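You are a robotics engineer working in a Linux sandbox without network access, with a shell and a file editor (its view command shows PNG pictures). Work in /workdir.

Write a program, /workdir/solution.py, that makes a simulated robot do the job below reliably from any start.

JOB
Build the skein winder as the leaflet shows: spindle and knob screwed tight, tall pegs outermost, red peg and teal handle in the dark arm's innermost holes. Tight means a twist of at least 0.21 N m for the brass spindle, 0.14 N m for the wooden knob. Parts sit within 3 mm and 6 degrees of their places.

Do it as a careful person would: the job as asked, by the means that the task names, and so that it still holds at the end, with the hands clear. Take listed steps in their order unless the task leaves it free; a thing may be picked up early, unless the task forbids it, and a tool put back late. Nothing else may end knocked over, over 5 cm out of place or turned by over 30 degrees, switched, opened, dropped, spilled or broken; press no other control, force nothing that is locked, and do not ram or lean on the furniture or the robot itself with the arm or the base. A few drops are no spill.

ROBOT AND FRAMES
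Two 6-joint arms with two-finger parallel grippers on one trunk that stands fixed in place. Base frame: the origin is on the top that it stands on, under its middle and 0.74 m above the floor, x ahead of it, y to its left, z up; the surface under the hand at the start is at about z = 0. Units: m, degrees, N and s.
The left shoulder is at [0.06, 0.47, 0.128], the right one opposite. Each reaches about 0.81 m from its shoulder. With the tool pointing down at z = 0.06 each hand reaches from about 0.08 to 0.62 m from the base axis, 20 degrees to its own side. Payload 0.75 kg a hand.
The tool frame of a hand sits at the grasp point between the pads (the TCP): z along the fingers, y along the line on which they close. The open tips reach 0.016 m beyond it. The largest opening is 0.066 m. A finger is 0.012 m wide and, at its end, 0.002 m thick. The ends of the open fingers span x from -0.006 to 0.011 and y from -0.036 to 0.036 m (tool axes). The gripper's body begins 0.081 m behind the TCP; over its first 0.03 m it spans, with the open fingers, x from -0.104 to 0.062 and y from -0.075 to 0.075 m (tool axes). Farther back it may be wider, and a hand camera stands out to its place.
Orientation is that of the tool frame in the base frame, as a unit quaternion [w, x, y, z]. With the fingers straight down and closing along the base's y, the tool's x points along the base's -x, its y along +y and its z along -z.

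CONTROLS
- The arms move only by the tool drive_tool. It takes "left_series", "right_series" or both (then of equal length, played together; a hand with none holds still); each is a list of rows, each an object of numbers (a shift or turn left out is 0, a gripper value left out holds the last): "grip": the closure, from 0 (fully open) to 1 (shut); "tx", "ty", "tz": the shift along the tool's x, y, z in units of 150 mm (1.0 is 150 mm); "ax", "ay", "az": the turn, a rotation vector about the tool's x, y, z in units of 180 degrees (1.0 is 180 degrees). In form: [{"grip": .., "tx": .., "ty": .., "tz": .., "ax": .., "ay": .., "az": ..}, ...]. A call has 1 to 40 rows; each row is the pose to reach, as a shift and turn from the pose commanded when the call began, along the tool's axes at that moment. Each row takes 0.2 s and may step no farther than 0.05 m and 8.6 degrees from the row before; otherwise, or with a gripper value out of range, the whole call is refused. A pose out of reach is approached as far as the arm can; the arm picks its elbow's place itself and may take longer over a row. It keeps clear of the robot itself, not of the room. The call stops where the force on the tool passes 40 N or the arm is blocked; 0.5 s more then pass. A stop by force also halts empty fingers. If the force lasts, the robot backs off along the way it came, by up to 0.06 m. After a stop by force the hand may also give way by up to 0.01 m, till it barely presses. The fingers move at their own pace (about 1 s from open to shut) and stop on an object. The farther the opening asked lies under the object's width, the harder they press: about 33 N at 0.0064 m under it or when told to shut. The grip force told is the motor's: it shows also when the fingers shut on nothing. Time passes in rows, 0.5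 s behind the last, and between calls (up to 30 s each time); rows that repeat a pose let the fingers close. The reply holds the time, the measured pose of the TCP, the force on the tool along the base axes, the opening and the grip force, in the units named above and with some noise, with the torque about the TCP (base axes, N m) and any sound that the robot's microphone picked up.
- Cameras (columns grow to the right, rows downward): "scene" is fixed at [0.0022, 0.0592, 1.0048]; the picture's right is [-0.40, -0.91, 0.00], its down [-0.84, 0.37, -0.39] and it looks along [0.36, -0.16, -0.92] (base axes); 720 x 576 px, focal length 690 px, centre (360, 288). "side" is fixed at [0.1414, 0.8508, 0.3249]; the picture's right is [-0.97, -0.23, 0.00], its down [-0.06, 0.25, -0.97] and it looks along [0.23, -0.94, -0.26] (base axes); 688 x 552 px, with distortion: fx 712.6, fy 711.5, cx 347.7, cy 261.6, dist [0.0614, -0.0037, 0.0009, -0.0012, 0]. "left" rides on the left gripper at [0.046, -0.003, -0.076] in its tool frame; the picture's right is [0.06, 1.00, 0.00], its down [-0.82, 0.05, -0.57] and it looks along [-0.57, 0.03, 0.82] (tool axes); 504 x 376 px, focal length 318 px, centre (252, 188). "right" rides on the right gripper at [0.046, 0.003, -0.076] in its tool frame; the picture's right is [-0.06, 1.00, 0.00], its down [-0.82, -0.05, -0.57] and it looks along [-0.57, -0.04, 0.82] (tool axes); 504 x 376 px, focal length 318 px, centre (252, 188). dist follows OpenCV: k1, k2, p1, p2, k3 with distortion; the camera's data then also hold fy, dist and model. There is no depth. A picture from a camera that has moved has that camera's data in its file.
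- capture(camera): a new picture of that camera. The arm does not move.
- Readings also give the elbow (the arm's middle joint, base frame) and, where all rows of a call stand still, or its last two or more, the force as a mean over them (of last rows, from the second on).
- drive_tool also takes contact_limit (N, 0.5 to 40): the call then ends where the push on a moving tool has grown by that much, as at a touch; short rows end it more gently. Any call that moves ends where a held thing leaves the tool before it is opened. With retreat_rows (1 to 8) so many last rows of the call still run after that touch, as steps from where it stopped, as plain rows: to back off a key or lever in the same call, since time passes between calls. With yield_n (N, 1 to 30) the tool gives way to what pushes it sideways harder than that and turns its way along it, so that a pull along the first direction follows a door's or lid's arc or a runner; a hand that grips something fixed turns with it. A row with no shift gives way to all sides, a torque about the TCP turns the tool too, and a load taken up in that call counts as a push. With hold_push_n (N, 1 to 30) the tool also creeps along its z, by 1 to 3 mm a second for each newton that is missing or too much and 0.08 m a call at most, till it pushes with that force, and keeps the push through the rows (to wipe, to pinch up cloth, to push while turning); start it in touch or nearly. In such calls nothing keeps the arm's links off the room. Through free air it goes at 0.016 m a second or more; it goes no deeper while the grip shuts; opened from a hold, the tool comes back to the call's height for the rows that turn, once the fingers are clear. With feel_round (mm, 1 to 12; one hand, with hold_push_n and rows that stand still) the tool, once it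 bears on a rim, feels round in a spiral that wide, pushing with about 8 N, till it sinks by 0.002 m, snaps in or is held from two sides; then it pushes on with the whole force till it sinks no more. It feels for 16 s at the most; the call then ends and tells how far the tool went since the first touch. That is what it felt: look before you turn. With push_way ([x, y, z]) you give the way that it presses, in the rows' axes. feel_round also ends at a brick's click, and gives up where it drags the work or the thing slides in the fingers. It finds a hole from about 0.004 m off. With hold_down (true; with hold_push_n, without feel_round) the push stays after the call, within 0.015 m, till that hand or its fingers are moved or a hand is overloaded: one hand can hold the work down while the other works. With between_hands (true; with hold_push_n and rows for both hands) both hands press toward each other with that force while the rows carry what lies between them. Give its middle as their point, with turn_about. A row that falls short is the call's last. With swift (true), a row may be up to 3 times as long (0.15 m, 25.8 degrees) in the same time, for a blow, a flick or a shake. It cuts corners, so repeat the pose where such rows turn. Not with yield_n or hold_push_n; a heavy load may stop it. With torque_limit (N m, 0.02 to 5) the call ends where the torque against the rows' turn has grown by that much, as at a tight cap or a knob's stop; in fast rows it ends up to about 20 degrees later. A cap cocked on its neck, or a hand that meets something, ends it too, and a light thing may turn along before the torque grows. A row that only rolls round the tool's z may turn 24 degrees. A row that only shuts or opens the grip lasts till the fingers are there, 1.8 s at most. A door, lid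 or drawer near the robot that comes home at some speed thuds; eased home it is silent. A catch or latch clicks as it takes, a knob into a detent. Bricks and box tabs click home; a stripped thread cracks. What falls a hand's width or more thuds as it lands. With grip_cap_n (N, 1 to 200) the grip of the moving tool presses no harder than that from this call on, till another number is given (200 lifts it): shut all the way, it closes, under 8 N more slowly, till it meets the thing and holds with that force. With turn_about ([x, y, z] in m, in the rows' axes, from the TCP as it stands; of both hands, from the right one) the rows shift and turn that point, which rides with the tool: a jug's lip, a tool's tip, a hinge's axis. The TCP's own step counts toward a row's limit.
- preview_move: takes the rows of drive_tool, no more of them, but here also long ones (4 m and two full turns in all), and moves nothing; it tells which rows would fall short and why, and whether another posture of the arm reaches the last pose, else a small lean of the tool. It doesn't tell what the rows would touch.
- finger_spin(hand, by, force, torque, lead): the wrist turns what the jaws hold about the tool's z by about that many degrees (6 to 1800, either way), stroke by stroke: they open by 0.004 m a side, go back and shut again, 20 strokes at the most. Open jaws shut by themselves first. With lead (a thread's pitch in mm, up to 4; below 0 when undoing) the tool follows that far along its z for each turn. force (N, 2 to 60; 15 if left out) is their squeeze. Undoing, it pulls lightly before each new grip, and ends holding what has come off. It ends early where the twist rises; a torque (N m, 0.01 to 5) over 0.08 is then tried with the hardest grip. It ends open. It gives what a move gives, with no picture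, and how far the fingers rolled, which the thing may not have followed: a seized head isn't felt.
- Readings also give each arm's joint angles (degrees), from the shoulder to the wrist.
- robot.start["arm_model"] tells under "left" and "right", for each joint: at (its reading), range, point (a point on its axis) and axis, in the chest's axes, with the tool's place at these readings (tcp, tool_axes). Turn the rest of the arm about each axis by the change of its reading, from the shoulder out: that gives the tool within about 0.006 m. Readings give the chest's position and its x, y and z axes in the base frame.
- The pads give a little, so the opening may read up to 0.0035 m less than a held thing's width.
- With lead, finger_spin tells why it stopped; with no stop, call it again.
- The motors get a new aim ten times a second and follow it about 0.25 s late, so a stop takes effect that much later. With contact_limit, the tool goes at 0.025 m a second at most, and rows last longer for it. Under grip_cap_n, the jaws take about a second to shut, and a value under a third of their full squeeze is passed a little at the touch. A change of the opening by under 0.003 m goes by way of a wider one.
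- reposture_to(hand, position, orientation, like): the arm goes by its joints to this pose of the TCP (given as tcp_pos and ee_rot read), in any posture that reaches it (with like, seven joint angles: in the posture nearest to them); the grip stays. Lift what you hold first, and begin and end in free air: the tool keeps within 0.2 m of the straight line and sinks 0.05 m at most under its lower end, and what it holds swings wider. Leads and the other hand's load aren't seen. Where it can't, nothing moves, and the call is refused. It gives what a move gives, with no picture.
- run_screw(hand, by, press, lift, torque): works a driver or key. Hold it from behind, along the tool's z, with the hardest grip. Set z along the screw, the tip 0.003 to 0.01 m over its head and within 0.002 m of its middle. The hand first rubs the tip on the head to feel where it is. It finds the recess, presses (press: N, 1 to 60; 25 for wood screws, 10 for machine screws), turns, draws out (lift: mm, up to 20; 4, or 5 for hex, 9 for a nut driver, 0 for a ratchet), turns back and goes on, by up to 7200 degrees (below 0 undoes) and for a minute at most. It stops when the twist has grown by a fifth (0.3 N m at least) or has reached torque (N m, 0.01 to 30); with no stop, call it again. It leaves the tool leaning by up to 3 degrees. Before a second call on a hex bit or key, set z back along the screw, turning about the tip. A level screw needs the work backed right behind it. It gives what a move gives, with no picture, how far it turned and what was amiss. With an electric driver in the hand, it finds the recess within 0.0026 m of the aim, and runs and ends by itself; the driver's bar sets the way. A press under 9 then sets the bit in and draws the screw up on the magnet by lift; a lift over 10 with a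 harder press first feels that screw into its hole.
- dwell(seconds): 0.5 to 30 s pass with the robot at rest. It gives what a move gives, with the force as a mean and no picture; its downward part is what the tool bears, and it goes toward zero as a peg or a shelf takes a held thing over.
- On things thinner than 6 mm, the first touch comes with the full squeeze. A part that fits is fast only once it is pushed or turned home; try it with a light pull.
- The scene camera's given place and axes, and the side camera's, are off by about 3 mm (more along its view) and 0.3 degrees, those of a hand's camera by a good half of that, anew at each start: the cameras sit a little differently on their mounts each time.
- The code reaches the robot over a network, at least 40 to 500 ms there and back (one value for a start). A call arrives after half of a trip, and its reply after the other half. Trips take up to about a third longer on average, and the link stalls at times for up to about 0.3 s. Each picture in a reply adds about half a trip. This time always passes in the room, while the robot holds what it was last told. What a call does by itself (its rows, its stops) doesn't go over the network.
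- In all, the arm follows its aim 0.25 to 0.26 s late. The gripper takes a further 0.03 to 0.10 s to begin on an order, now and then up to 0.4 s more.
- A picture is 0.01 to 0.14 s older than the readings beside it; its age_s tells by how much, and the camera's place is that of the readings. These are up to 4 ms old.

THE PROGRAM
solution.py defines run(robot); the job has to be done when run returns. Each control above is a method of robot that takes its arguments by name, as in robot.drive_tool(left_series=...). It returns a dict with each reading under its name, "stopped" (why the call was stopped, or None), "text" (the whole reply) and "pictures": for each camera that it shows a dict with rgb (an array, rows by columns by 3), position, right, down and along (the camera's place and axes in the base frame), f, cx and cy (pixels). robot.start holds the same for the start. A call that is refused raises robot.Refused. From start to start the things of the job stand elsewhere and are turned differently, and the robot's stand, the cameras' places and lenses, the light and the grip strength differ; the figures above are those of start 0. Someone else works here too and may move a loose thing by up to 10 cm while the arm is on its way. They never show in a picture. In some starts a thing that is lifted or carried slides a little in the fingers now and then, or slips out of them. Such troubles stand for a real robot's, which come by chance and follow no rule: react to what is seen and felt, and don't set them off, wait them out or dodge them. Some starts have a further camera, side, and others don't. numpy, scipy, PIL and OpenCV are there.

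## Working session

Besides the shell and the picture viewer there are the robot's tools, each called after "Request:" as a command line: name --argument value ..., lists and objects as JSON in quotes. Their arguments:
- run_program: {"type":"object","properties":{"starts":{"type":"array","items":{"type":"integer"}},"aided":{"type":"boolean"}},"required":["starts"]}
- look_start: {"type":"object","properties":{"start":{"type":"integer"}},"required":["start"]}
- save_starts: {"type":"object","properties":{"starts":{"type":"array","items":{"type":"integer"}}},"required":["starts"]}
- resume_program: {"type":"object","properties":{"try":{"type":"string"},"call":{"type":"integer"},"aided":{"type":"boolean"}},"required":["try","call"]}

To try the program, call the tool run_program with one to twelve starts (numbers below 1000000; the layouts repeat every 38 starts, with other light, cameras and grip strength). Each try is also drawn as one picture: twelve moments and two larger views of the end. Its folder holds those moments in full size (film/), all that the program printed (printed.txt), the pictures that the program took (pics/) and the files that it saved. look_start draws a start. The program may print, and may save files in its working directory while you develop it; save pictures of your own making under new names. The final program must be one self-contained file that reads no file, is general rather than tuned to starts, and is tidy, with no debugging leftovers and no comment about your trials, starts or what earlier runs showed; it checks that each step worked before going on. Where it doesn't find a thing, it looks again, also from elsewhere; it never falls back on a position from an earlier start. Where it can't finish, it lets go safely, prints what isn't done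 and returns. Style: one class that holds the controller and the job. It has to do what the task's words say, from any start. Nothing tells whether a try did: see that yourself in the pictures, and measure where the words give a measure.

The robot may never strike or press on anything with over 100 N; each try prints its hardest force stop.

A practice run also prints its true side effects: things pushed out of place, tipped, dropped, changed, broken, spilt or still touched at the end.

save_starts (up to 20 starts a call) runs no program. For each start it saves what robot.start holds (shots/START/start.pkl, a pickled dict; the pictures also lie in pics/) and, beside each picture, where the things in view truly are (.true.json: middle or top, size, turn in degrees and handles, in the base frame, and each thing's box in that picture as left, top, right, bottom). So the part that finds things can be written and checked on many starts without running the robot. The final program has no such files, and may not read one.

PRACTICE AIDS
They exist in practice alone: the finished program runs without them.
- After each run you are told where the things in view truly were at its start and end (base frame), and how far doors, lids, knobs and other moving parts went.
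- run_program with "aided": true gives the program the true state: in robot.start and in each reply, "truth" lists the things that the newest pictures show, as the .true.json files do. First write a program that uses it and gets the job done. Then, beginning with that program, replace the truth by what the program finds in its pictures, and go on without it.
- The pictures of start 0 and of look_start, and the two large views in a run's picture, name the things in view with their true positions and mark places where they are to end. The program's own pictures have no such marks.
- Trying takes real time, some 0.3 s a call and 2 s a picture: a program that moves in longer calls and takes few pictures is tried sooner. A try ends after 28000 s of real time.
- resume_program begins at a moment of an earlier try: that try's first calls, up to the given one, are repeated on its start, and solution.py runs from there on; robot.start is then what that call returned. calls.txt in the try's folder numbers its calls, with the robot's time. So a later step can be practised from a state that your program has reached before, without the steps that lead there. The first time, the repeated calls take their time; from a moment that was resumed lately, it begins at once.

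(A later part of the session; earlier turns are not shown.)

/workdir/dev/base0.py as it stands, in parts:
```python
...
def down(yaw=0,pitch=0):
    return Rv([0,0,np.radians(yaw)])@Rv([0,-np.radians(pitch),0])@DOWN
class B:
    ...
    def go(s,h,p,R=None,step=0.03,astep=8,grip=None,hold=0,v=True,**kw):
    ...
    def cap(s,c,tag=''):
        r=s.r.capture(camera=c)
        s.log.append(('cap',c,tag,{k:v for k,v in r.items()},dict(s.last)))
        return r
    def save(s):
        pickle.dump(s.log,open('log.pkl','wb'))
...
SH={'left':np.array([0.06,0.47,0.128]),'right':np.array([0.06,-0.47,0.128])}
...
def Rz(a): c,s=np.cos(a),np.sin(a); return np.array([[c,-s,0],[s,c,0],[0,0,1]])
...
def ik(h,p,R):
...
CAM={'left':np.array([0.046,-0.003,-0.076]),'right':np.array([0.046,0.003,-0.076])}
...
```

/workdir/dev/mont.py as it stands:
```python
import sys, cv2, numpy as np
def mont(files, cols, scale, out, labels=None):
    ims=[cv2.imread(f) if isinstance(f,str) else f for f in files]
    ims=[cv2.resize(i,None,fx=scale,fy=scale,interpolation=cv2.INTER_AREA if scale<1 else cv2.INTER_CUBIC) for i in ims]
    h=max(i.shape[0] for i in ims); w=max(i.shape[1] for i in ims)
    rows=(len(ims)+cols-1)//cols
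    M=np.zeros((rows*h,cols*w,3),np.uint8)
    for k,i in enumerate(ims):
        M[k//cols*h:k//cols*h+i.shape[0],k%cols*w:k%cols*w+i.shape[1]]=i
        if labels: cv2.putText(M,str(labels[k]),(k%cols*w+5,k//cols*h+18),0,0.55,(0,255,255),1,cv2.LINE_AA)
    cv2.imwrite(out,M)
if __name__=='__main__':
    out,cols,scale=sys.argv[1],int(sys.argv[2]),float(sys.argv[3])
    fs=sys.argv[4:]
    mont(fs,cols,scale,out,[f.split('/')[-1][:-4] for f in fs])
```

View /workdir/dev/v.png

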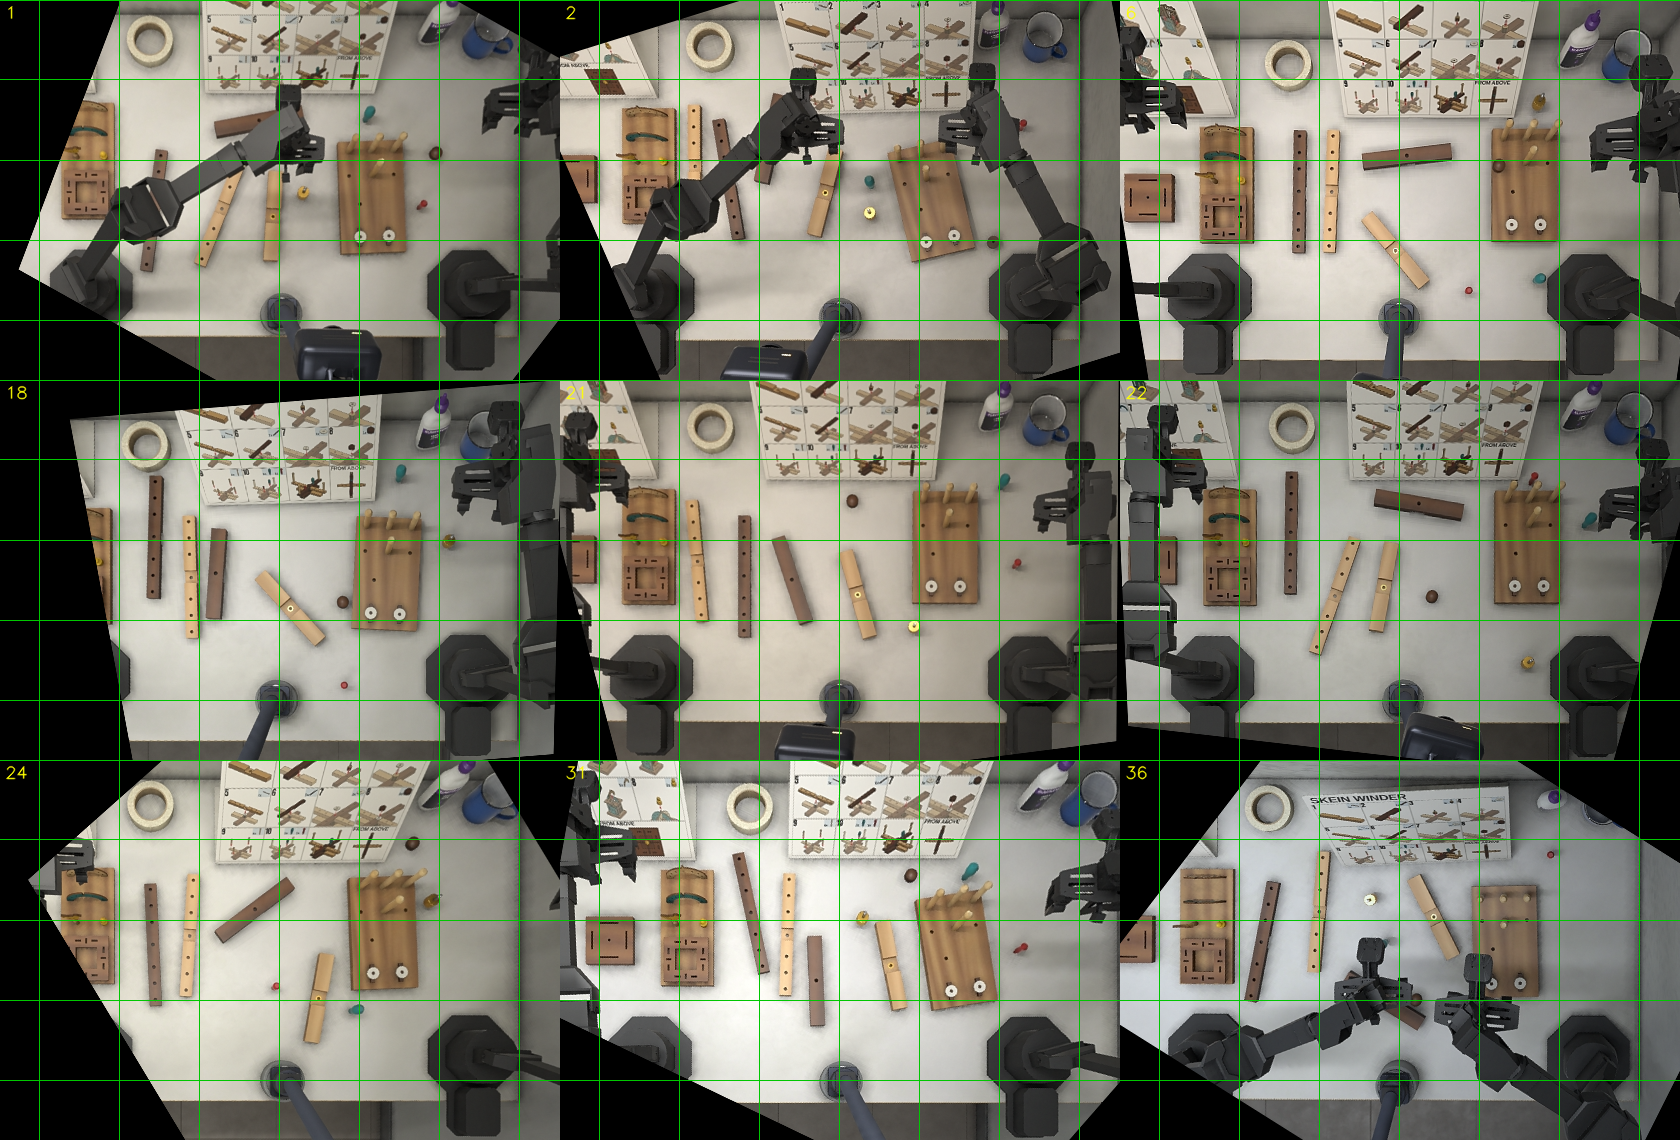

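Request:
run_program --starts '[0]' --aided true

```text
start 0: the program ran to its end; ended at 52 s after 36 calls; force stops 0; side effects: none; picture: runs/005_start0/film.png
truly, at the start (base frame, m): winder foot middle [0.393, 0.073, 0.01], turned 178.0 degrees; cross foot middle [0.226, -0.002, 0.01], turned -79.0 degrees; nylon washer middle [0.28, -0.223, 0.028], turned -90.0 degrees; nylon washer middle [0.28, -0.293, 0.028], turned -90.0 degrees; pale arm middle [0.347, 0.219, 0.008], turned -173.0 degrees; dark arm middle [0.36, 0.337, 0.008], turned -177.0 degrees; tall peg middle [0.493, -0.203, 0.057], turned -90.0 degrees; tall peg middle [0.493, -0.258, 0.057], turned -90.0 degrees; tall peg middle [0.493, -0.313, 0.057], turned -90.0 degrees; tall peg middle [0.433, -0.258, 0.057], turned -90.0 degrees; red peg middle [0.475, -0.127, 0.024], turned -28.0 degrees; teal handle middle [0.213, -0.294, 0.034], turned 7.0 degrees; brass spindle middle [0.174, -0.169, 0.034], turned 167.0 degrees; wooden knob middle [0.335, 0.005, 0.01], turned 71.0 degrees; peg board middle [0.381, -0.258, 0.013], turned -90.0 degrees; skein winder leaflet middle [0.635, 0.009, 0.133], turned -89.0 degrees
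truly, at the end (base frame, m): winder foot middle [0.393, 0.073, 0.01], turned 178.0 degrees; cross foot middle [0.226, -0.002, 0.01], turned -79.0 degrees; nylon washer middle [0.28, -0.223, 0.028], turned -90.0 degrees; nylon washer middle [0.28, -0.293, 0.028], turned -90.0 degrees; pale arm middle [0.347, 0.219, 0.008], turned -173.0 degrees; dark arm middle [0.36, 0.337, 0.008], turned -177.0 degrees; tall peg middle [0.493, -0.203, 0.057], turned -90.0 degrees; tall peg middle [0.493, -0.258, 0.057], turned -90.0 degrees; tall peg middle [0.493, -0.313, 0.057], turned -90.0 degrees; tall peg middle [0.433, -0.258, 0.057], turned -90.0 degrees; red peg middle [0.475, -0.127, 0.024], turned -28.0 degrees; teal handle middle [0.213, -0.294, 0.034], turned 7.0 degrees; brass spindle middle [0.174, -0.169, 0.034], turned 167.0 degrees; wooden knob middle [0.335, 0.005, 0.01], turned 71.0 degrees; roof frame middle [0.298, 0.477, 0.025], turned -90.0 degrees; yellow finial middle [0.388, 0.435, 0.028], turned 90.0 degrees
[]
spindle [ 0.1763 -0.1648  0.0736] [-79.5867  53.5455  35.7817  -0.108   70.6731   0.3157]
t9.3 left cmd [ 0.1763 -0.1648  0.0736] err mm [ 2.7077 -0.1324 -6.6796] deg [ 0.55 -0.09  0.29] F [3.2, -13.6, 0.8] T [0.16, 0.08, -0.03] w 0.0657 0.0 stop None []
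washer [ 0.2741 -0.1944  0.0669] [-72.0786  48.8577  55.0029  -0.4222  31.1405   0.5797]
t14.2 left cmd [ 0.2741 -0.1944  0.0669] err mm [ 0.3171 -1.3536  5.095 ] deg [-0.21 -0.16  0.15] F [0.4, -1.9, 2.6] T [0.18, 0.04, -0.01] w 0.0657 0.0 stop None []
knob [0.3273 0.0239 0.0443] [-58.9461  19.9215 112.8967  -8.3674   2.2062   8.6822]
t20.0 left cmd [0.3273 0.0239 0.0443] err mm [ 0.069  -1.6611  7.9195] deg [-0.51 -0.22  0.07] F [0.9, -0.4, 4.5] T [0.15, 0.04, -0.05] w 0.0657 0.1 stop None []
cross [0.2081 0.0077 0.0443] [ -87.8956   24.9892  104.0283   59.7622   49.3152 -108.3262]
t25.4 left cmd [0.2081 0.0077 0.0443] err mm [ 0.6978 -2.0068  9.6195] deg [-0.69 -0.51  0.06] F [-1.4, 0.1, 3.7] T [0.1, -0.02, 0.15] w 0.0657 0.1 stop None []
t28.2 left cmd [0.3  0.1  0.15] err mm [0.  2.9 1.1] deg [-0.39 -0.34  0.44] F [-4.5, 6.8, -1.4] T [-0.02, -0.08, -0.01] w 0.0657 0.0 stop None []
t31.3 left cmd [0.3 0.4 0.2] err mm [ 1.3 -1.3 -2.5] deg [-0.92  0.    0.23] F [5.3, -2.5, 2.2] T [0.03, -0.11, 0.0] w 0.0657 0.1 stop None []
teal [ 0.2158 -0.2953  0.0871] [ 48.2056 -20.0446 138.7487   0.0831  56.2965  -0.8364]
STOP stopped in row 7 (right hand): the arm was blocked (upper arm on something outside); the commanded pose is now the measured one [0.0134, -0.5179, 0.4255] [46.1, -24.4, 0.0, 128.6, 0.1, 72.1, -0.3]
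t35.6 right cmd [ 0.2158 -0.2953  0.0871] err mm [3.8598 1.4055 4.4315] deg [ 0.61 -0.76 -0.55] F [0.6, 0.0, 4.3] T [-0.13, 0.21, -0.03] w 0.066 0.1 stop None []
washer [ 0.2866 -0.2201  0.0672] [ 47.7717   1.2114 121.0693   0.0588  52.7195  -0.5708]
t41.1 right cmd [ 0.2866 -0.2201  0.0672] err mm [5.0646 1.0607 5.3949] deg [ 0.21 -0.68 -0.23] F [1.0, 0.3, 3.8] T [-0.16, 0.18, -0.01] w 0.066 0.1 stop None []
tall [ 0.398  -0.2776  0.1224] [ 31.2507  -7.0562 124.3404  -5.7374  32.9948  10.2355]
t46.4 right cmd [ 0.398  -0.2776  0.1224] err mm [1.9316 2.0457 5.6278] deg [ 0.38 -0.55 -0.07] F [1.0, 2.0, 4.2] T [-0.08, 0.2, -0.04] w 0.066 0.1 stop None []
board [ 0.3459 -0.2848  0.2232] [32.9377 -3.6446 95.1741  0.     88.4705 -0.5045]
t51.1 right cmd [ 0.3459 -0.2848  0.2232] err mm [ 0.1622 -1.1485  1.2   ] deg [-0.04 -0.25 -0.2 ] F [-5.6, -3.0, -3.4] T [0.07, -0.22, -0.01] w 0.066 0.1 stop None []
```

```bash
cd /workdir/dev; python3 - <<'E'
from mont import *
import glob
fs=[f for f in sorted(glob.glob('../runs/005_start0/pics/*.png')) if '000_' not in f]
ims=[cv2.rotate(cv2.imread(f),cv2.ROTATE_180) for f in fs]
mont(ims,3,1.25,'v.png')
E
```

```text
(no output)
```

View /workdir/dev/v.png

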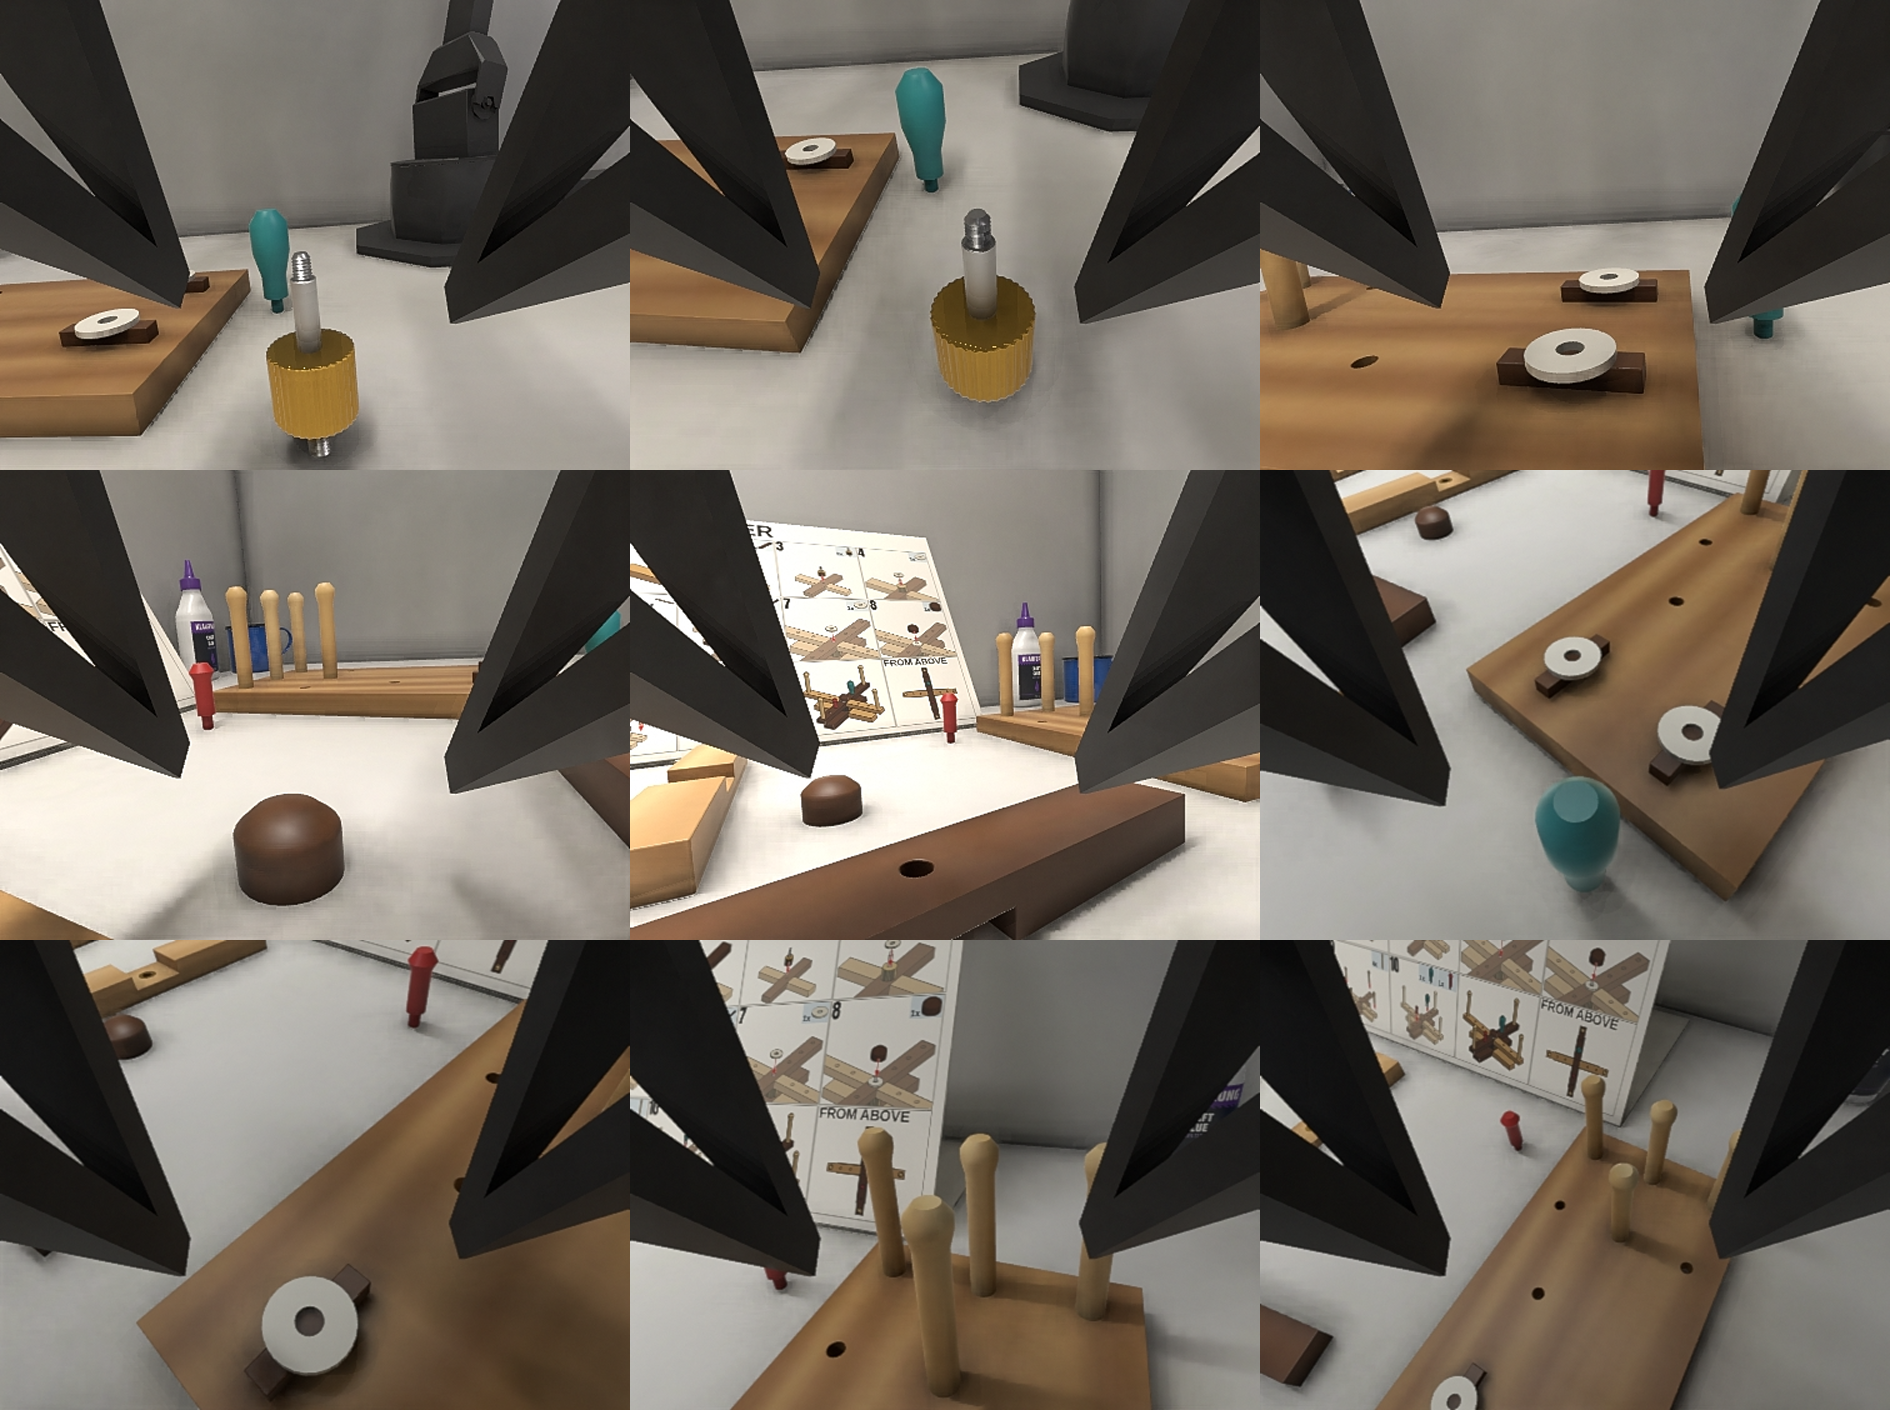

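```bash
cd /workdir
cd dev; cat > geo.py <<'E'
import numpy as np, cv2
from scipy.spatial.transform import Rotation as Rot
from scipy.ndimage import map_coordinates, gaussian_filter
def Rv(v): return cv2.Rodrigues(np.asarray(v,float))[0]
def rv(R): return Rot.from_matrix(R).as_rotvec()
def frame(p=(0,0,0),R=np.eye(3)):
    T=np.eye(4); T[:3,:3]=R; T[:3,3]=p; return T
def inv(T): return frame(-T[:3,:3].T@T[:3,3],T[:3,:3].T)
def app(T,P): return np.asarray(P)@T[:3,:3].T+T[:3,3]
def nudge(T,d): return frame(T[:3,3]+d[:3],Rv(d[3:])@T[:3,:3])
def camT(pic): 
    R=np.stack([pic['right'],pic['down'],pic['along']],1); U,_,V=np.linalg.svd(R)
    return frame(pic['position'],U@V)
def pix(pic,P):
    z=np.maximum(P[...,2],1e-3); x=P[...,0]/z; y=P[...,1]/z
    if pic.get('dist') is not None:
        k1,k2,p1,p2,k3=pic['dist']; r2=np.minimum(x*x+y*y,1); g=1+r2*(k1+r2*(k2+r2*k3))
        x,y=x*g+2*p1*x*y+p2*(r2+2*x*x),y*g+p1*(r2+2*y*y)+2*p2*x*y
    return np.stack([x*pic['f']+pic['cx']-.5,y*pic.get('fy',pic['f'])+pic['cy']-.5],-1)
def bar(L,W,H,notch,up,holes,hr,rings=()):
    a,n,h=L/2,notch/2,H/2
    if up:
        out=[(-a,0),(a,0),(a,H),(n,H),(n,h),(-n,h),(-n,H),(-a,H)]; mid=(0,h)
    else:
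        out=[(-a,0),(-n,0),(-n,h),(n,h),(n,0),(a,0),(a,H),(-a,H)]; mid=(h,H)
    return dict(out=out,W=W,boxes=[((-a,-W/2,0),(-n,W/2,H)),((n,-W/2,0),(a,W/2,H)),((-n,-W/2,mid[0]),(n,W/2,mid[1]))],
        holes=[(x,0,mid[1] if x==0 else H,hr) for x in holes]+[(0,0,mid[1],r) for r in rings])
def slab(L,W,H,holes=()):
    a=L/2
    return dict(out=[(-a,0),(a,0),(a,H),(-a,H)],W=W,boxes=[((-a,-W/2,0),(a,W/2,H))],holes=list(holes))
def turned(prof,holes=()): return dict(prof=np.array(prof,float)/1000,holes=list(holes))
def samples(M,eye,step,nc=None):
    """points, tangents; fixed topology when the eye and step are fixed"""
    P,Tn=[],[]
    def seg(a,b,n):
        t=(np.arange(n)+.5)/n; P.append(np.array(a)+np.outer(t,np.subtract(b,a))); Tn.append(np.tile(np.subtract(b,a)/np.linalg.norm(np.subtract(b,a)),(n,1)))
    cnt=(lambda l:nc) if nc else (lambda l:max(2,int(l/step)))
    if 'out' in M:
        o=M['out']; w=M['W']/2
        for (x0,z0),(x1,z1) in zip(o,o[1:]+o[:1]):
            l=np.hypot(x1-x0,z1-z0)
            for y in(-w,w): seg((x0,y,z0),(x1,y,z1),cnt(l))
            seg((x0,-w,z0),(x0,w,z0),cnt(2*w))
    for x,y,z,r in M['holes']:
        a=np.arange(20)*np.pi/10
        P.append(np.stack([x+r*np.cos(a),y+r*np.sin(a),z+0*a],1)); Tn.append(np.stack([-np.sin(a),np.cos(a),0*a],1))
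    ok=[np.ones(len(p),bool) for p in P]
    if 'prof' in M:
        pr=M['prof']; rho=np.hypot(*eye[:2]); phi=np.arctan2(eye[1],eye[0])
        d=np.diff(pr,axis=0); d/=np.linalg.norm(d,axis=1)[:,None]; nz,nr=-d[:,1],d[:,0]
        for k in range(len(d)):
            if nr[k]<0.05: continue
            c=(pr[k,1]-nz[k]/nr[k]*(eye[2]-pr[k,0]))/rho
            for s in(-1,1):
                a=phi+s*np.arccos(np.clip(c,-1,1)); u=np.array([np.cos(a),np.sin(a),0])
                seg(u*pr[k,1]+[0,0,pr[k,0]],u*pr[k+1,1]+[0,0,pr[k+1,0]],cnt(np.linalg.norm(pr[k+1]-pr[k])*2)); ok.append(np.full(len(P[-1]),abs(c)<1))
        for k in range(1,len(d)):
            z,r=pr[k]; turn=d[k-1,0]*d[k,1]-d[k-1,1]*d[k,0]
            a=np.arange(48)*np.pi/24; u=np.stack([np.cos(a),np.sin(a),0*a],1); p=u*r+[0,0,z]; v=eye-p
            f=[(v*u).sum(1)*nr[j]+v[:,2]*nz[j]>0 for j in(k-1,k)]
            P.append(p); Tn.append(np.stack([-u[:,1],u[:,0],0*a],1))
            ok.append((f[0]!=f[1])&(turn<0)|(f[0]&f[1]&(abs(turn)>0.95)))
    return np.vstack(P),np.vstack(Tn),np.concatenate(ok)
def hidden(M,eye,P,eps=0.00015):
    D=P-eye; D=np.where(np.abs(D)<1e-9,1e-9,D); h=np.zeros(len(P),bool)
    for lo,hi in M.get('boxes',()):
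        a=(np.array(lo)+eps-eye)/D; b=(np.array(hi)-eps-eye)/D
        t0=np.minimum(a,b).max(1); t1=np.maximum(a,b).min(1)
        h|=(t0<t1)&(t0<1)&(t1>0)
    if 'prof' in M:
        for (z0,r0),(z1,r1) in zip(M['prof'][:-1],M['prof'][1:]):
            if z1-z0<3*eps: continue
            a=(z0+eps-eye[2])/D[:,2]; b=(z1-eps-eye[2])/D[:,2]
            t0=np.maximum(np.minimum(a,b),0); t1=np.minimum(np.maximum(a,b),1)
            k=(r1-r0)/(z1-z0); e=r0-eps+k*(eye[2]-z0); g=k*D[:,2]
            A=D[:,0]**2+D[:,1]**2-g*g; Bq=D[:,:2]@eye[:2]-e*g; C=eye[0]**2+eye[1]**2-e*e
            for t in(t0,t1,np.clip(-Bq/np.where(np.abs(A)<1e-12,1e-12,A),t0,t1)):
                h|=(t0<t1)&(A*t*t+2*Bq*t+C<0)
    return h
def feat(rgb):
    a=np.log(rgb.astype(np.float32)+18)
    return np.dstack([a.mean(2),(a[...,0]-a[...,2])*1.2,(a[...,0]+a[...,2]-2*a[...,1])*0.8])
def profile(F,uv,n,rng,ds=0.5):
    s=np.arange(-rng-1.5,rng+1.51,ds); t=np.stack([-n[:,1],n[:,0]],1); acc=0
    for o in(-1,0,1):
        q=(uv[:,None]+t[:,None]*o+n[:,None]*s[None,:,None]).astype(np.float32)
        acc=acc+cv2.remap(F,q[...,0],q[...,1],cv2.INTER_LINEAR,borderMode=cv2.BORDER_REPLICATE)/3
    return s,acc
E
cat > cal1.py <<'E'
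from geo import *
from base0 import *
from geo import Rv
import sys
from scipy.optimize import least_squares
G0=dict(fn=37,an=31,hr=4.4,cr=4.5,ir=4,orr=7,h1=55,h2=95,h3=135)
def models(G):
    g={k:v/1000 for k,v in G.items()}; H=[0]+[s*g[k] for k in('h1','h2','h3') for s in(-1,1)]
    return {'winder foot':bar(.22,.036,.02,g['fn'],1,[],g['ir'],[g['orr']]),'cross foot':bar(.22,.036,.02,g['fn'],0,[0],g['cr']),
     'pale arm':bar(.3,.03,.016,g['an'],1,H,g['hr']),'dark arm':bar(.3,.03,.016,g['an'],0,H,g['hr']),'peg board':slab(.16,.275,.018)}
def fingermask(rgb):
    a=rgb.astype(int); m=((a.max(2)<85)&(a.max(2)-a.min(2)<14)).astype(np.uint8)
    m=cv2.morphologyEx(m,cv2.MORPH_OPEN,np.ones((5,5)))
    n,l,st,_=cv2.connectedComponentsWithStats(m); k=[i for i in range(1,n) if st[i,4]>4000]
    return cv2.dilate(np.isin(l,k).astype(np.uint8),np.ones((9,9)))>0
def visible(pic,C,things,step=0.004,nc=None):
    out=[]
    for i,(M,T) in enumerate(things):
        P,Tn,ok=samples(M,app(inv(T),C[:3,3]),step,nc); W=app(T,P)
        for M2,T2 in things: ok&=~hidden(M2,app(inv(T2),C[:3,3]),app(inv(T2),W))
        Q=app(inv(C),W); uv=pix(pic,Q); h,w=pic['rgb'].shape[:2]
        ok&=(Q[:,2]>0.02)&(uv[:,0]>3)&(uv[:,1]>3)&(uv[:,0]<w-4)&(uv[:,1]<h-4)
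        ij=np.clip(uv,0,[w-1,h-1]).astype(int); ok&=~pic['mask'][ij[:,1],ij[:,0]]
        t=pix(pic,app(inv(C)@T,P+Tn*1e-4))-uv; t/=np.linalg.norm(t,axis=1)[:,None]+1e-12
        out.append((np.where(ok)[0],P[ok],uv[ok],np.stack([-t[ok,1],t[ok,0]],1)))
    return out
def measure(pic,uv,n,rng):
    s,c=profile(pic['lin'],uv,n,rng); f=feat(c)
    g=np.linalg.norm(f[:,4:]-f[:,:-4],axis=2); s2=s[2:-2]
    pk=(g>=np.roll(g,1,1))&(g>=np.roll(g,-1,1)); pk[:,[0,-1]]=False
    sc=pk*np.minimum(g,0.35)*np.exp(-.5*(s2/(rng*.6))**2); k=sc.argmax(1); i=np.arange(len(k))
    gl=np.linalg.norm(c[:,4:]-c[:,:-4],axis=2)
    kk=np.clip(k[:,None]+np.arange(-3,4),0,len(s2)-1); w=gl[i[:,None],kk]; w=np.maximum(w-0.5*w.max(1)[:,None],0)+1e-9
    return (w*s2[kk]).sum(1)/w.sum(1),np.clip((g[i,k]*pk[i,k]-0.04)/0.15,0,1)
def coarse(pic,C,things):
    V=visible(pic,C,things); uv=np.vstack([v[2] for v in V]); n=np.vstack([v[3] for v in V])
    F=cv2.GaussianBlur(feat(pic['rgb']),(0,0),2); gx=cv2.Sobel(F,-1,1,0)/8; gy=cv2.Sobel(F,-1,0,1)/8
    gx[pic['mask']]=0; gy[pic['mask']]=0; h,w=F.shape[:2]; best=(-1,)
    K=np.linspace(-.1,.1,21)
    Q=np.c_[(uv+.5-[pic['cx'],pic['cy']])/pic['f'],np.ones(len(uv))][::2]; n=n[::2]
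    for a in K:
      for b in K:
        for c in K[4:-4:2]:
            p=pix(pic,Q@Rv([a,b,c])); ij=np.clip(p,0,[w-1,h-1]).astype(int)
            e=np.minimum(np.linalg.norm(gx[ij[:,1],ij[:,0]]*n[:,:1]+gy[ij[:,1],ij[:,0]]*n[:,1:],axis=1),0.06).sum()
            if e>best[0]: best=(e,a,b,c)
    return C@frame(R=Rv(best[1:]))
def fitcam(pic,C,things,ranges=(12,8,8,5,5,3,3,2)):
    for rng in ranges:
        V=visible(pic,C,things); W=np.vstack([app(T,v[1]) for v,(M,T) in zip(V,things)])
        uv=np.vstack([v[2] for v in V]); n=np.vstack([v[3] for v in V]); s,w=measure(pic,uv,n,rng)
        f=lambda d:np.r_[w*(((pix(pic,app(inv(nudge(C,d)),W))-uv)*n).sum(1)-s),d*50]
        r=least_squares(f,np.zeros(6),loss='cauchy',f_scale=rng/5); C=nudge(C,r.x)
    e=r.fun[:-6][w>0.5]
    return C,np.median(np.abs(e)),(np.abs(e)<1).mean(),len(e)
def draw(pic,C,things,sc=2):
    im=cv2.resize(pic['rgb'][...,::-1],None,fx=sc,fy=sc,interpolation=cv2.INTER_CUBIC)
    for v in visible(pic,C,things,0.002):
        for u in v[2]: cv2.circle(im,tuple(np.round(((u+.5)*sc-.5)*16).astype(int).tolist()),10,(0,255,0),-1,cv2.LINE_AA,4)
    return im
def prep(pic):
    pic['mask']=fingermask(pic['rgb']); pic['lin']=pic['rgb'].astype(np.float32); return pic
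def truthT(t): return frame([t['centre'][0],t['centre'][1],0],Rz(np.radians(t['yaw'])))
E
cat > ../solution.py <<'E'
import sys; sys.path.insert(0,'/workdir/dev')
from base0 import *
def run(robot):
    b=B(robot)
    T={}
    for t in robot.start['truth']: T.setdefault(t['name'],[]).append(np.array(t['centre']))
    b.log.append(('start',dict(robot.start)))
    rng=np.random.default_rng(1)
    def look(h,tgt,dist,pitch,dyaw,roll=0):
        yaw=np.degrees(np.arctan2(*(tgt-SH[h])[1::-1]))
        R=down(yaw,pitch)@Rz(np.radians(-dyaw))
        p=tgt-R@np.array([-0.40,0,0.916])*dist-R@CAM[h]
        q=ik(h,p,R)
        if q is None or p[2]<0.125 or q[1]<-0.25 or p[0]>0.45: return False
        b.go(h,p,R,hold=1); b.cap(h); return True
    b.go('right',[0.36,-0.45,0.22],down(0))
    for h,names in(('left',['winder foot','pale arm','cross foot','dark arm']),('right',['peg board','cross foot','winder foot'])):
        k=0
        while k<18:
            k+=look(h,T[rng.choice(names)][0]+np.r_[rng.normal(0,.02,2),0],rng.uniform(.2,.3),rng.choice([0,0,15,30]),rng.uniform(-90,90))
        b.go(h,[0.33,0.42 if h=='left' else -0.4,0.22],down(0))
    b.save()
E
```

```text
(no output)
```

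Request:
run_program --starts '[0,4]' --aided true

```text
start 0: the program ran to its end; ended at 135 s after 75 calls; force stops 0; side effects: none; picture: runs/006_start0/film.png
truly, at the start (base frame, m): winder foot middle [0.393, 0.073, 0.01], turned 178.0 degrees; cross foot middle [0.226, -0.002, 0.01], turned -79.0 degrees; nylon washer middle [0.28, -0.223, 0.028], turned -90.0 degrees; nylon washer middle [0.28, -0.293, 0.028], turned -90.0 degrees; pale arm middle [0.347, 0.219, 0.008], turned -173.0 degrees; dark arm middle [0.36, 0.337, 0.008], turned -177.0 degrees; tall peg middle [0.493, -0.203, 0.057], turned -90.0 degrees; tall peg middle [0.493, -0.258, 0.057], turned -90.0 degrees; tall peg middle [0.493, -0.313, 0.057], turned -90.0 degrees; tall peg middle [0.433, -0.258, 0.057], turned -90.0 degrees; red peg middle [0.475, -0.127, 0.024], turned -28.0 degrees; teal handle middle [0.213, -0.294, 0.034], turned 7.0 degrees; brass spindle middle [0.174, -0.169, 0.034], turned 167.0 degrees; wooden knob middle [0.335, 0.005, 0.01], turned 71.0 degrees; peg board middle [0.381, -0.258, 0.013], turned -90.0 degrees; skein winder leaflet middle [0.635, 0.009, 0.133], turned -89.0 degrees
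truly, at the end (base frame, m): winder foot middle [0.393, 0.073, 0.01], turned 178.0 degrees; cross foot middle [0.226, -0.002, 0.01], turned -79.0 degrees; nylon washer middle [0.28, -0.223, 0.028], turned -90.0 degrees; nylon washer middle [0.28, -0.293, 0.028], turned -90.0 degrees; pale arm middle [0.347, 0.219, 0.008], turned -173.0 degrees; dark arm middle [0.36, 0.337, 0.008], turned -177.0 degrees; tall peg middle [0.493, -0.203, 0.057], turned -90.0 degrees; tall peg middle [0.493, -0.258, 0.057], turned -90.0 degrees; tall peg middle [0.493, -0.313, 0.057], turned -90.0 degrees; tall peg middle [0.433, -0.258, 0.057], turned -90.0 degrees; red peg middle [0.475, -0.127, 0.024], turned -28.0 degrees; teal handle middle [0.213, -0.294, 0.034], turned 7.0 degrees; brass spindle middle [0.174, -0.169, 0.034], turned 167.0 degrees; wooden knob middle [0.335, 0.005, 0.01], turned 71.0 degrees; yellow bird middle [0.388, 0.503, 0.04], turned -90.0 degrees; roof frame middle [0.298, 0.477, 0.025], turned -90.0 degrees
6 0.1 stop None []
t83.0 right cmd [ 0.1745 -0.0632  0.1807] err mm [ 2.2647  3.0327 -9.6359] deg [-1.01 -0.39  0.17] F [2.8, 9.0, 1.5] T [0.22, -0.14, 0.01] w 0.066 0.1 stop None []
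t86.6 right cmd [ 0.2708 -0.0007  0.1356] err mm [ 0.1733 -2.1031 -2.0302] deg [-0.87 -0.3  -0.06] F [-6.4, -11.9, -2.9] T [0.21, -0.09, -0.01] w 0.066 0.0 stop None []
t91.8 right cmd [ 0.3012 -0.0264  0.1843] err mm [  2.4914   0.9263 -11.2935] deg [-1.73  0.31  0.03] F [5.4, 10.0, 2.3] T [-0.16, 0.14, -0.01] w 0.066 0.0 stop None []
t94.4 right cmd [ 0.154  -0.0042  0.1919] err mm [  1.6536   1.5289 -10.4854] deg [-1.79 -0.25  0.3 ] F [1.3, 11.0, 3.0] T [-0.22, 0.11, 0.0] w 0.066 0.0 stop None []
t98.7 right cmd [ 0.1731 -0.0442  0.1376] err mm [2.3049 1.2507 0.7184] deg [ 0.15 -0.49 -0.35] F [-0.9, -0.3, 0.7] T [0.29, 0.0, -0.02] w 0.066 0.0 stop None []
t102.9 right cmd [ 0.3733 -0.3452  0.1991] err mm [-3.0233 -0.1667 -1.992 ] deg [-0.36  0.3   0.23] F [-5.4, -2.0, -4.1] T [0.1, -0.19, 0.0] w 0.066 0.1 stop None []
t107.6 right cmd [ 0.3269 -0.2595  0.1354] err mm [ 0.6125 -0.1408  0.0447] deg [-0.43  0.3   0.12] F [4.4, 3.5, 1.4] T [-0.09, 0.19, -0.01] w 0.066 0.0 stop None []
t111.2 right cmd [ 0.1593 -0.0176  0.1695] err mm [ 1.578  -1.1666 -4.7637] deg [-0.77 -0.41 -0.39] F [-1.2, -10.1, -3.5] T [0.24, -0.11, 0.01] w 0.066 0.1 stop None []
t115.7 right cmd [ 0.2331 -0.1204  0.1875] err mm [ 1.5154  0.9645 -5.7507] deg [-1.29 -0.06 -0.07] F [2.8, 7.8, 2.0] T [-0.21, 0.08, 0.02] w 0.066 0.0 stop None []
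t119.9 right cmd [ 0.1745 -0.0485  0.141 ] err mm [ 2.2211 -2.1873 -3.1494] deg [-0.63 -0.75 -0.14] F [-2.1, -8.5, -3.0] T [0.16, -0.12, 0.06] w 0.066 0.1 stop None []
t122.1 right cmd [ 0.1958 -0.0286  0.1315] err mm [ 1.1532 -1.465  -3.0214] deg [-0.67 -0.45  0.13] F [-3.8, -9.0, -2.4] T [0.25, -0.05, 0.0] w 0.066 0.1 stop None []
t125.7 right cmd [ 0.3236 -0.2721  0.1582] err mm [ 1.2516  0.5491 -1.482 ] deg [-0.5   0.1  -0.12] F [5.9, 5.1, 0.9] T [-0.02, 0.02, -0.01] w 0.066 0.1 stop None []
t129.2 right cmd [0.2905 0.0146 0.1604] err mm [-1.1591 -5.5651 -5.9359] deg [-1.33  0.14 -0.06] F [-3.0, -8.2, -0.7] T [-0.1, 0.1, -0.03] w 0.066 0.2 stop None []
t132.6 right cmd [ 0.3181 -0.2354  0.1511] err mm [ 2.0304  1.1876 -5.1474] deg [-0.44  0.12  0.15] F [6.1, 6.9, -0.9] T [0.15, -0.13, -0.02] w 0.066 0.1 stop None []
t135.2 right cmd [ 0.33 -0.4   0.22] err mm [-0.1  1.7 -7.1] deg [-0.23  0.92 -0.34] F [0.9, 0.8, -4.9] T [0.06, -0.22, -0.01] w 0.066 0.0 stop None []

start 4: the program ran to its end; ended at 123 s after 75 calls; force stops 0; side effects: none; picture: runs/006_start4/film.png
truly, at the start (base frame, m): winder foot middle [0.356, 0.017, 0.01], turned 179.0 degrees; cross foot middle [0.373, 0.125, 0.01], turned -21.0 degrees; nylon washer middle [0.227, -0.241, 0.028], turned -95.0 degrees; nylon washer middle [0.221, -0.311, 0.028], turned -95.0 degrees; pale arm middle [0.331, 0.236, 0.008], turned -4.0 degrees; dark arm middle [0.433, 0.331, 0.008], turned 2.0 degrees; tall peg middle [0.441, -0.238, 0.057], turned -95.0 degrees; tall peg middle [0.436, -0.293, 0.057], turned -95.0 degrees; tall peg middle [0.432, -0.348, 0.057], turned -95.0 degrees; tall peg middle [0.377, -0.288, 0.057], turned -95.0 degrees; red peg middle [0.459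, -0.055, 0.024], turned 87.0 degrees; teal handle middle [0.22, -0.125, 0.034], turned 71.0 degrees; brass spindle middle [0.229, 0.117, 0.034], turned -81.0 degrees; wooden knob middle [0.441, -0.142, 0.01], turned 117.0 degrees; peg board middle [0.324, -0.284, 0.013], turned -95.0 degrees; skein winder leaflet middle [0.639, -0.033, 0.133], turned -93.0 degrees
truly, at the end (base frame, m): winder foot middle [0.356, 0.017, 0.01], turned 179.0 degrees; cross foot middle [0.373, 0.125, 0.01], turned -21.0 degrees; nylon washer middle [0.227, -0.241, 0.028], turned -95.0 degrees; nylon washer middle [0.221, -0.311, 0.028], turned -95.0 degrees; pale arm middle [0.331, 0.236, 0.008], turned -4.0 degrees; dark arm middle [0.433, 0.331, 0.008], turned 2.0 degrees; tall peg middle [0.441, -0.238, 0.057], turned -95.0 degrees; tall peg middle [0.436, -0.293, 0.057], turned -95.0 degrees; tall peg middle [0.432, -0.348, 0.057], turned -95.0 degrees; tall peg middle [0.377, -0.288, 0.057], turned -95.0 degrees; red peg middle [0.459, -0.055, 0.024], turned 87.0 degrees; teal handle middle [0.22, -0.125, 0.034], turned 71.0 degrees; brass spindle middle [0.229, 0.117, 0.034], turned -81.0 degrees; wooden knob middle [0.441, -0.142, 0.01], turned 117.0 degrees; yellow bird middle [0.388, 0.503, 0.04], turned -90.0 degrees; yellow finial middle [0.388, 0.435, 0.028], turned 90.0 degrees
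stop None []
t76.8 right cmd [ 0.3125 -0.0013  0.1332] err mm [ 0.4342 -1.7322 -1.3149] deg [-0.45 -0.35  0.1 ] F [-6.1, -10.5, -3.1] T [0.13, -0.15, 0.01] w 0.0659 0.1 stop None []
t80.9 right cmd [0.3635 0.0032 0.1875] err mm [  1.1411  -0.3169 -12.5507] deg [-1.84  0.55 -0.1 ] F [0.3, 1.2, -2.4] T [-0.07, -0.04, -0.02] w 0.0659 0.0 stop None []
t83.0 right cmd [ 0.3189 -0.0067  0.1768] err mm [ 1.9713 -0.3475 -1.2016] deg [-0.5  -0.13  0.21] F [-6.5, -12.4, -4.4] T [0.14, -0.19, 0.02] w 0.0659 0.1 stop None []
t87.0 right cmd [ 0.2536 -0.0417  0.1604] err mm [ 2.026   0.4721 -7.0359] deg [-1.06  0.23 -0.26] F [2.4, 6.0, -0.5] T [0.08, 0.02, -0.01] w 0.0659 0.1 stop None []
t89.7 right cmd [ 0.2603 -0.263   0.1511] err mm [ 1.634   2.8217 -1.1474] deg [-0.03 -0.11 -0.37] F [3.9, 4.9, 0.2] T [0.22, -0.09, -0.02] w 0.0659 0.1 stop None []
t94.3 right cmd [ 0.3561 -0.3369  0.1277] err mm [-3.2873  0.6335  0.1847] deg [-0.12  0.23 -0.32] F [-5.0, -1.3, -1.1] T [0.05, 0.05, -0.01] w 0.0659 0.1 stop None []
t97.6 right cmd [ 0.3291 -0.0702  0.1749] err mm [-1.1473 -1.7355 -0.9429] deg [-0.63  0.08  0.07] F [-2.3, -4.0, -1.2] T [-0.12, 0.01, 0.0] w 0.0659 0.1 stop None []
t99.5 right cmd [0.3529 0.0169 0.1811] err mm [ 0.9572 -1.6369 -1.9806] deg [-0.28 -0.25  0.16] F [-7.0, -10.8, -4.1] T [0.19, -0.07, 0.01] w 0.0659 0.0 stop None []
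t101.2 right cmd [ 0.3608 -0.0507  0.1335] err mm [2.0273 1.6574 1.4112] deg [ 0.29 -0.35  0.17] F [0.8, 1.9, 2.1] T [0.17, -0.06, -0.01] w 0.0659 0.1 stop None []
t103.9 right cmd [0.3674 0.0567 0.1357] err mm [ 1.116  -2.1991 -1.6154] deg [-0.8  -0.15 -0.41] F [-6.4, -11.2, -2.4] T [-0.2, 0.04, -0.01] w 0.0659 0.1 stop None []
t108.8 right cmd [0.2805 0.0291 0.1564] err mm [  2.7955   1.8151 -14.4728] deg [-1.71  0.21 -0.01] F [7.2, 16.7, 3.0] T [0.05, -0.09, 0.01] w 0.0659 0.1 stop None []
t110.5 right cmd [0.25   0.0076 0.1894] err mm [  1.6549   1.3872 -10.7457] deg [-1.43  0.29 -0.31] F [3.7, 8.4, 0.2] T [0.1, 0.02, 0.01] w 0.0659 0.0 stop None []
t115.3 right cmd [ 0.3843 -0.0076  0.1326] err mm [ 0.3323 -0.5792 -1.317 ] deg [-0.79 -0.12 -0.14] F [-1.6, -2.1, 0.7] T [-0.13, 0.02, 0.0] w 0.0659 0.1 stop None []
t118.8 right cmd [0.2962 0.0302 0.1581] err mm [  1.9072  -0.8826 -15.9213] deg [-1.87  0.34 -0.02] F [1.2, 1.1, -3.4] T [0.2, -0.03, -0.03] w 0.0659 0.1 stop None []
t122.7 right cmd [ 0.33 -0.4   0.22] err mm [ 1.7  0.9 -1.9] deg [ 0.34  0.46 -0.23] F [4.2, 0.3, -1.0] T [0.13, -0.17, 0.01] w 0.0659 0.0 stop None []
```

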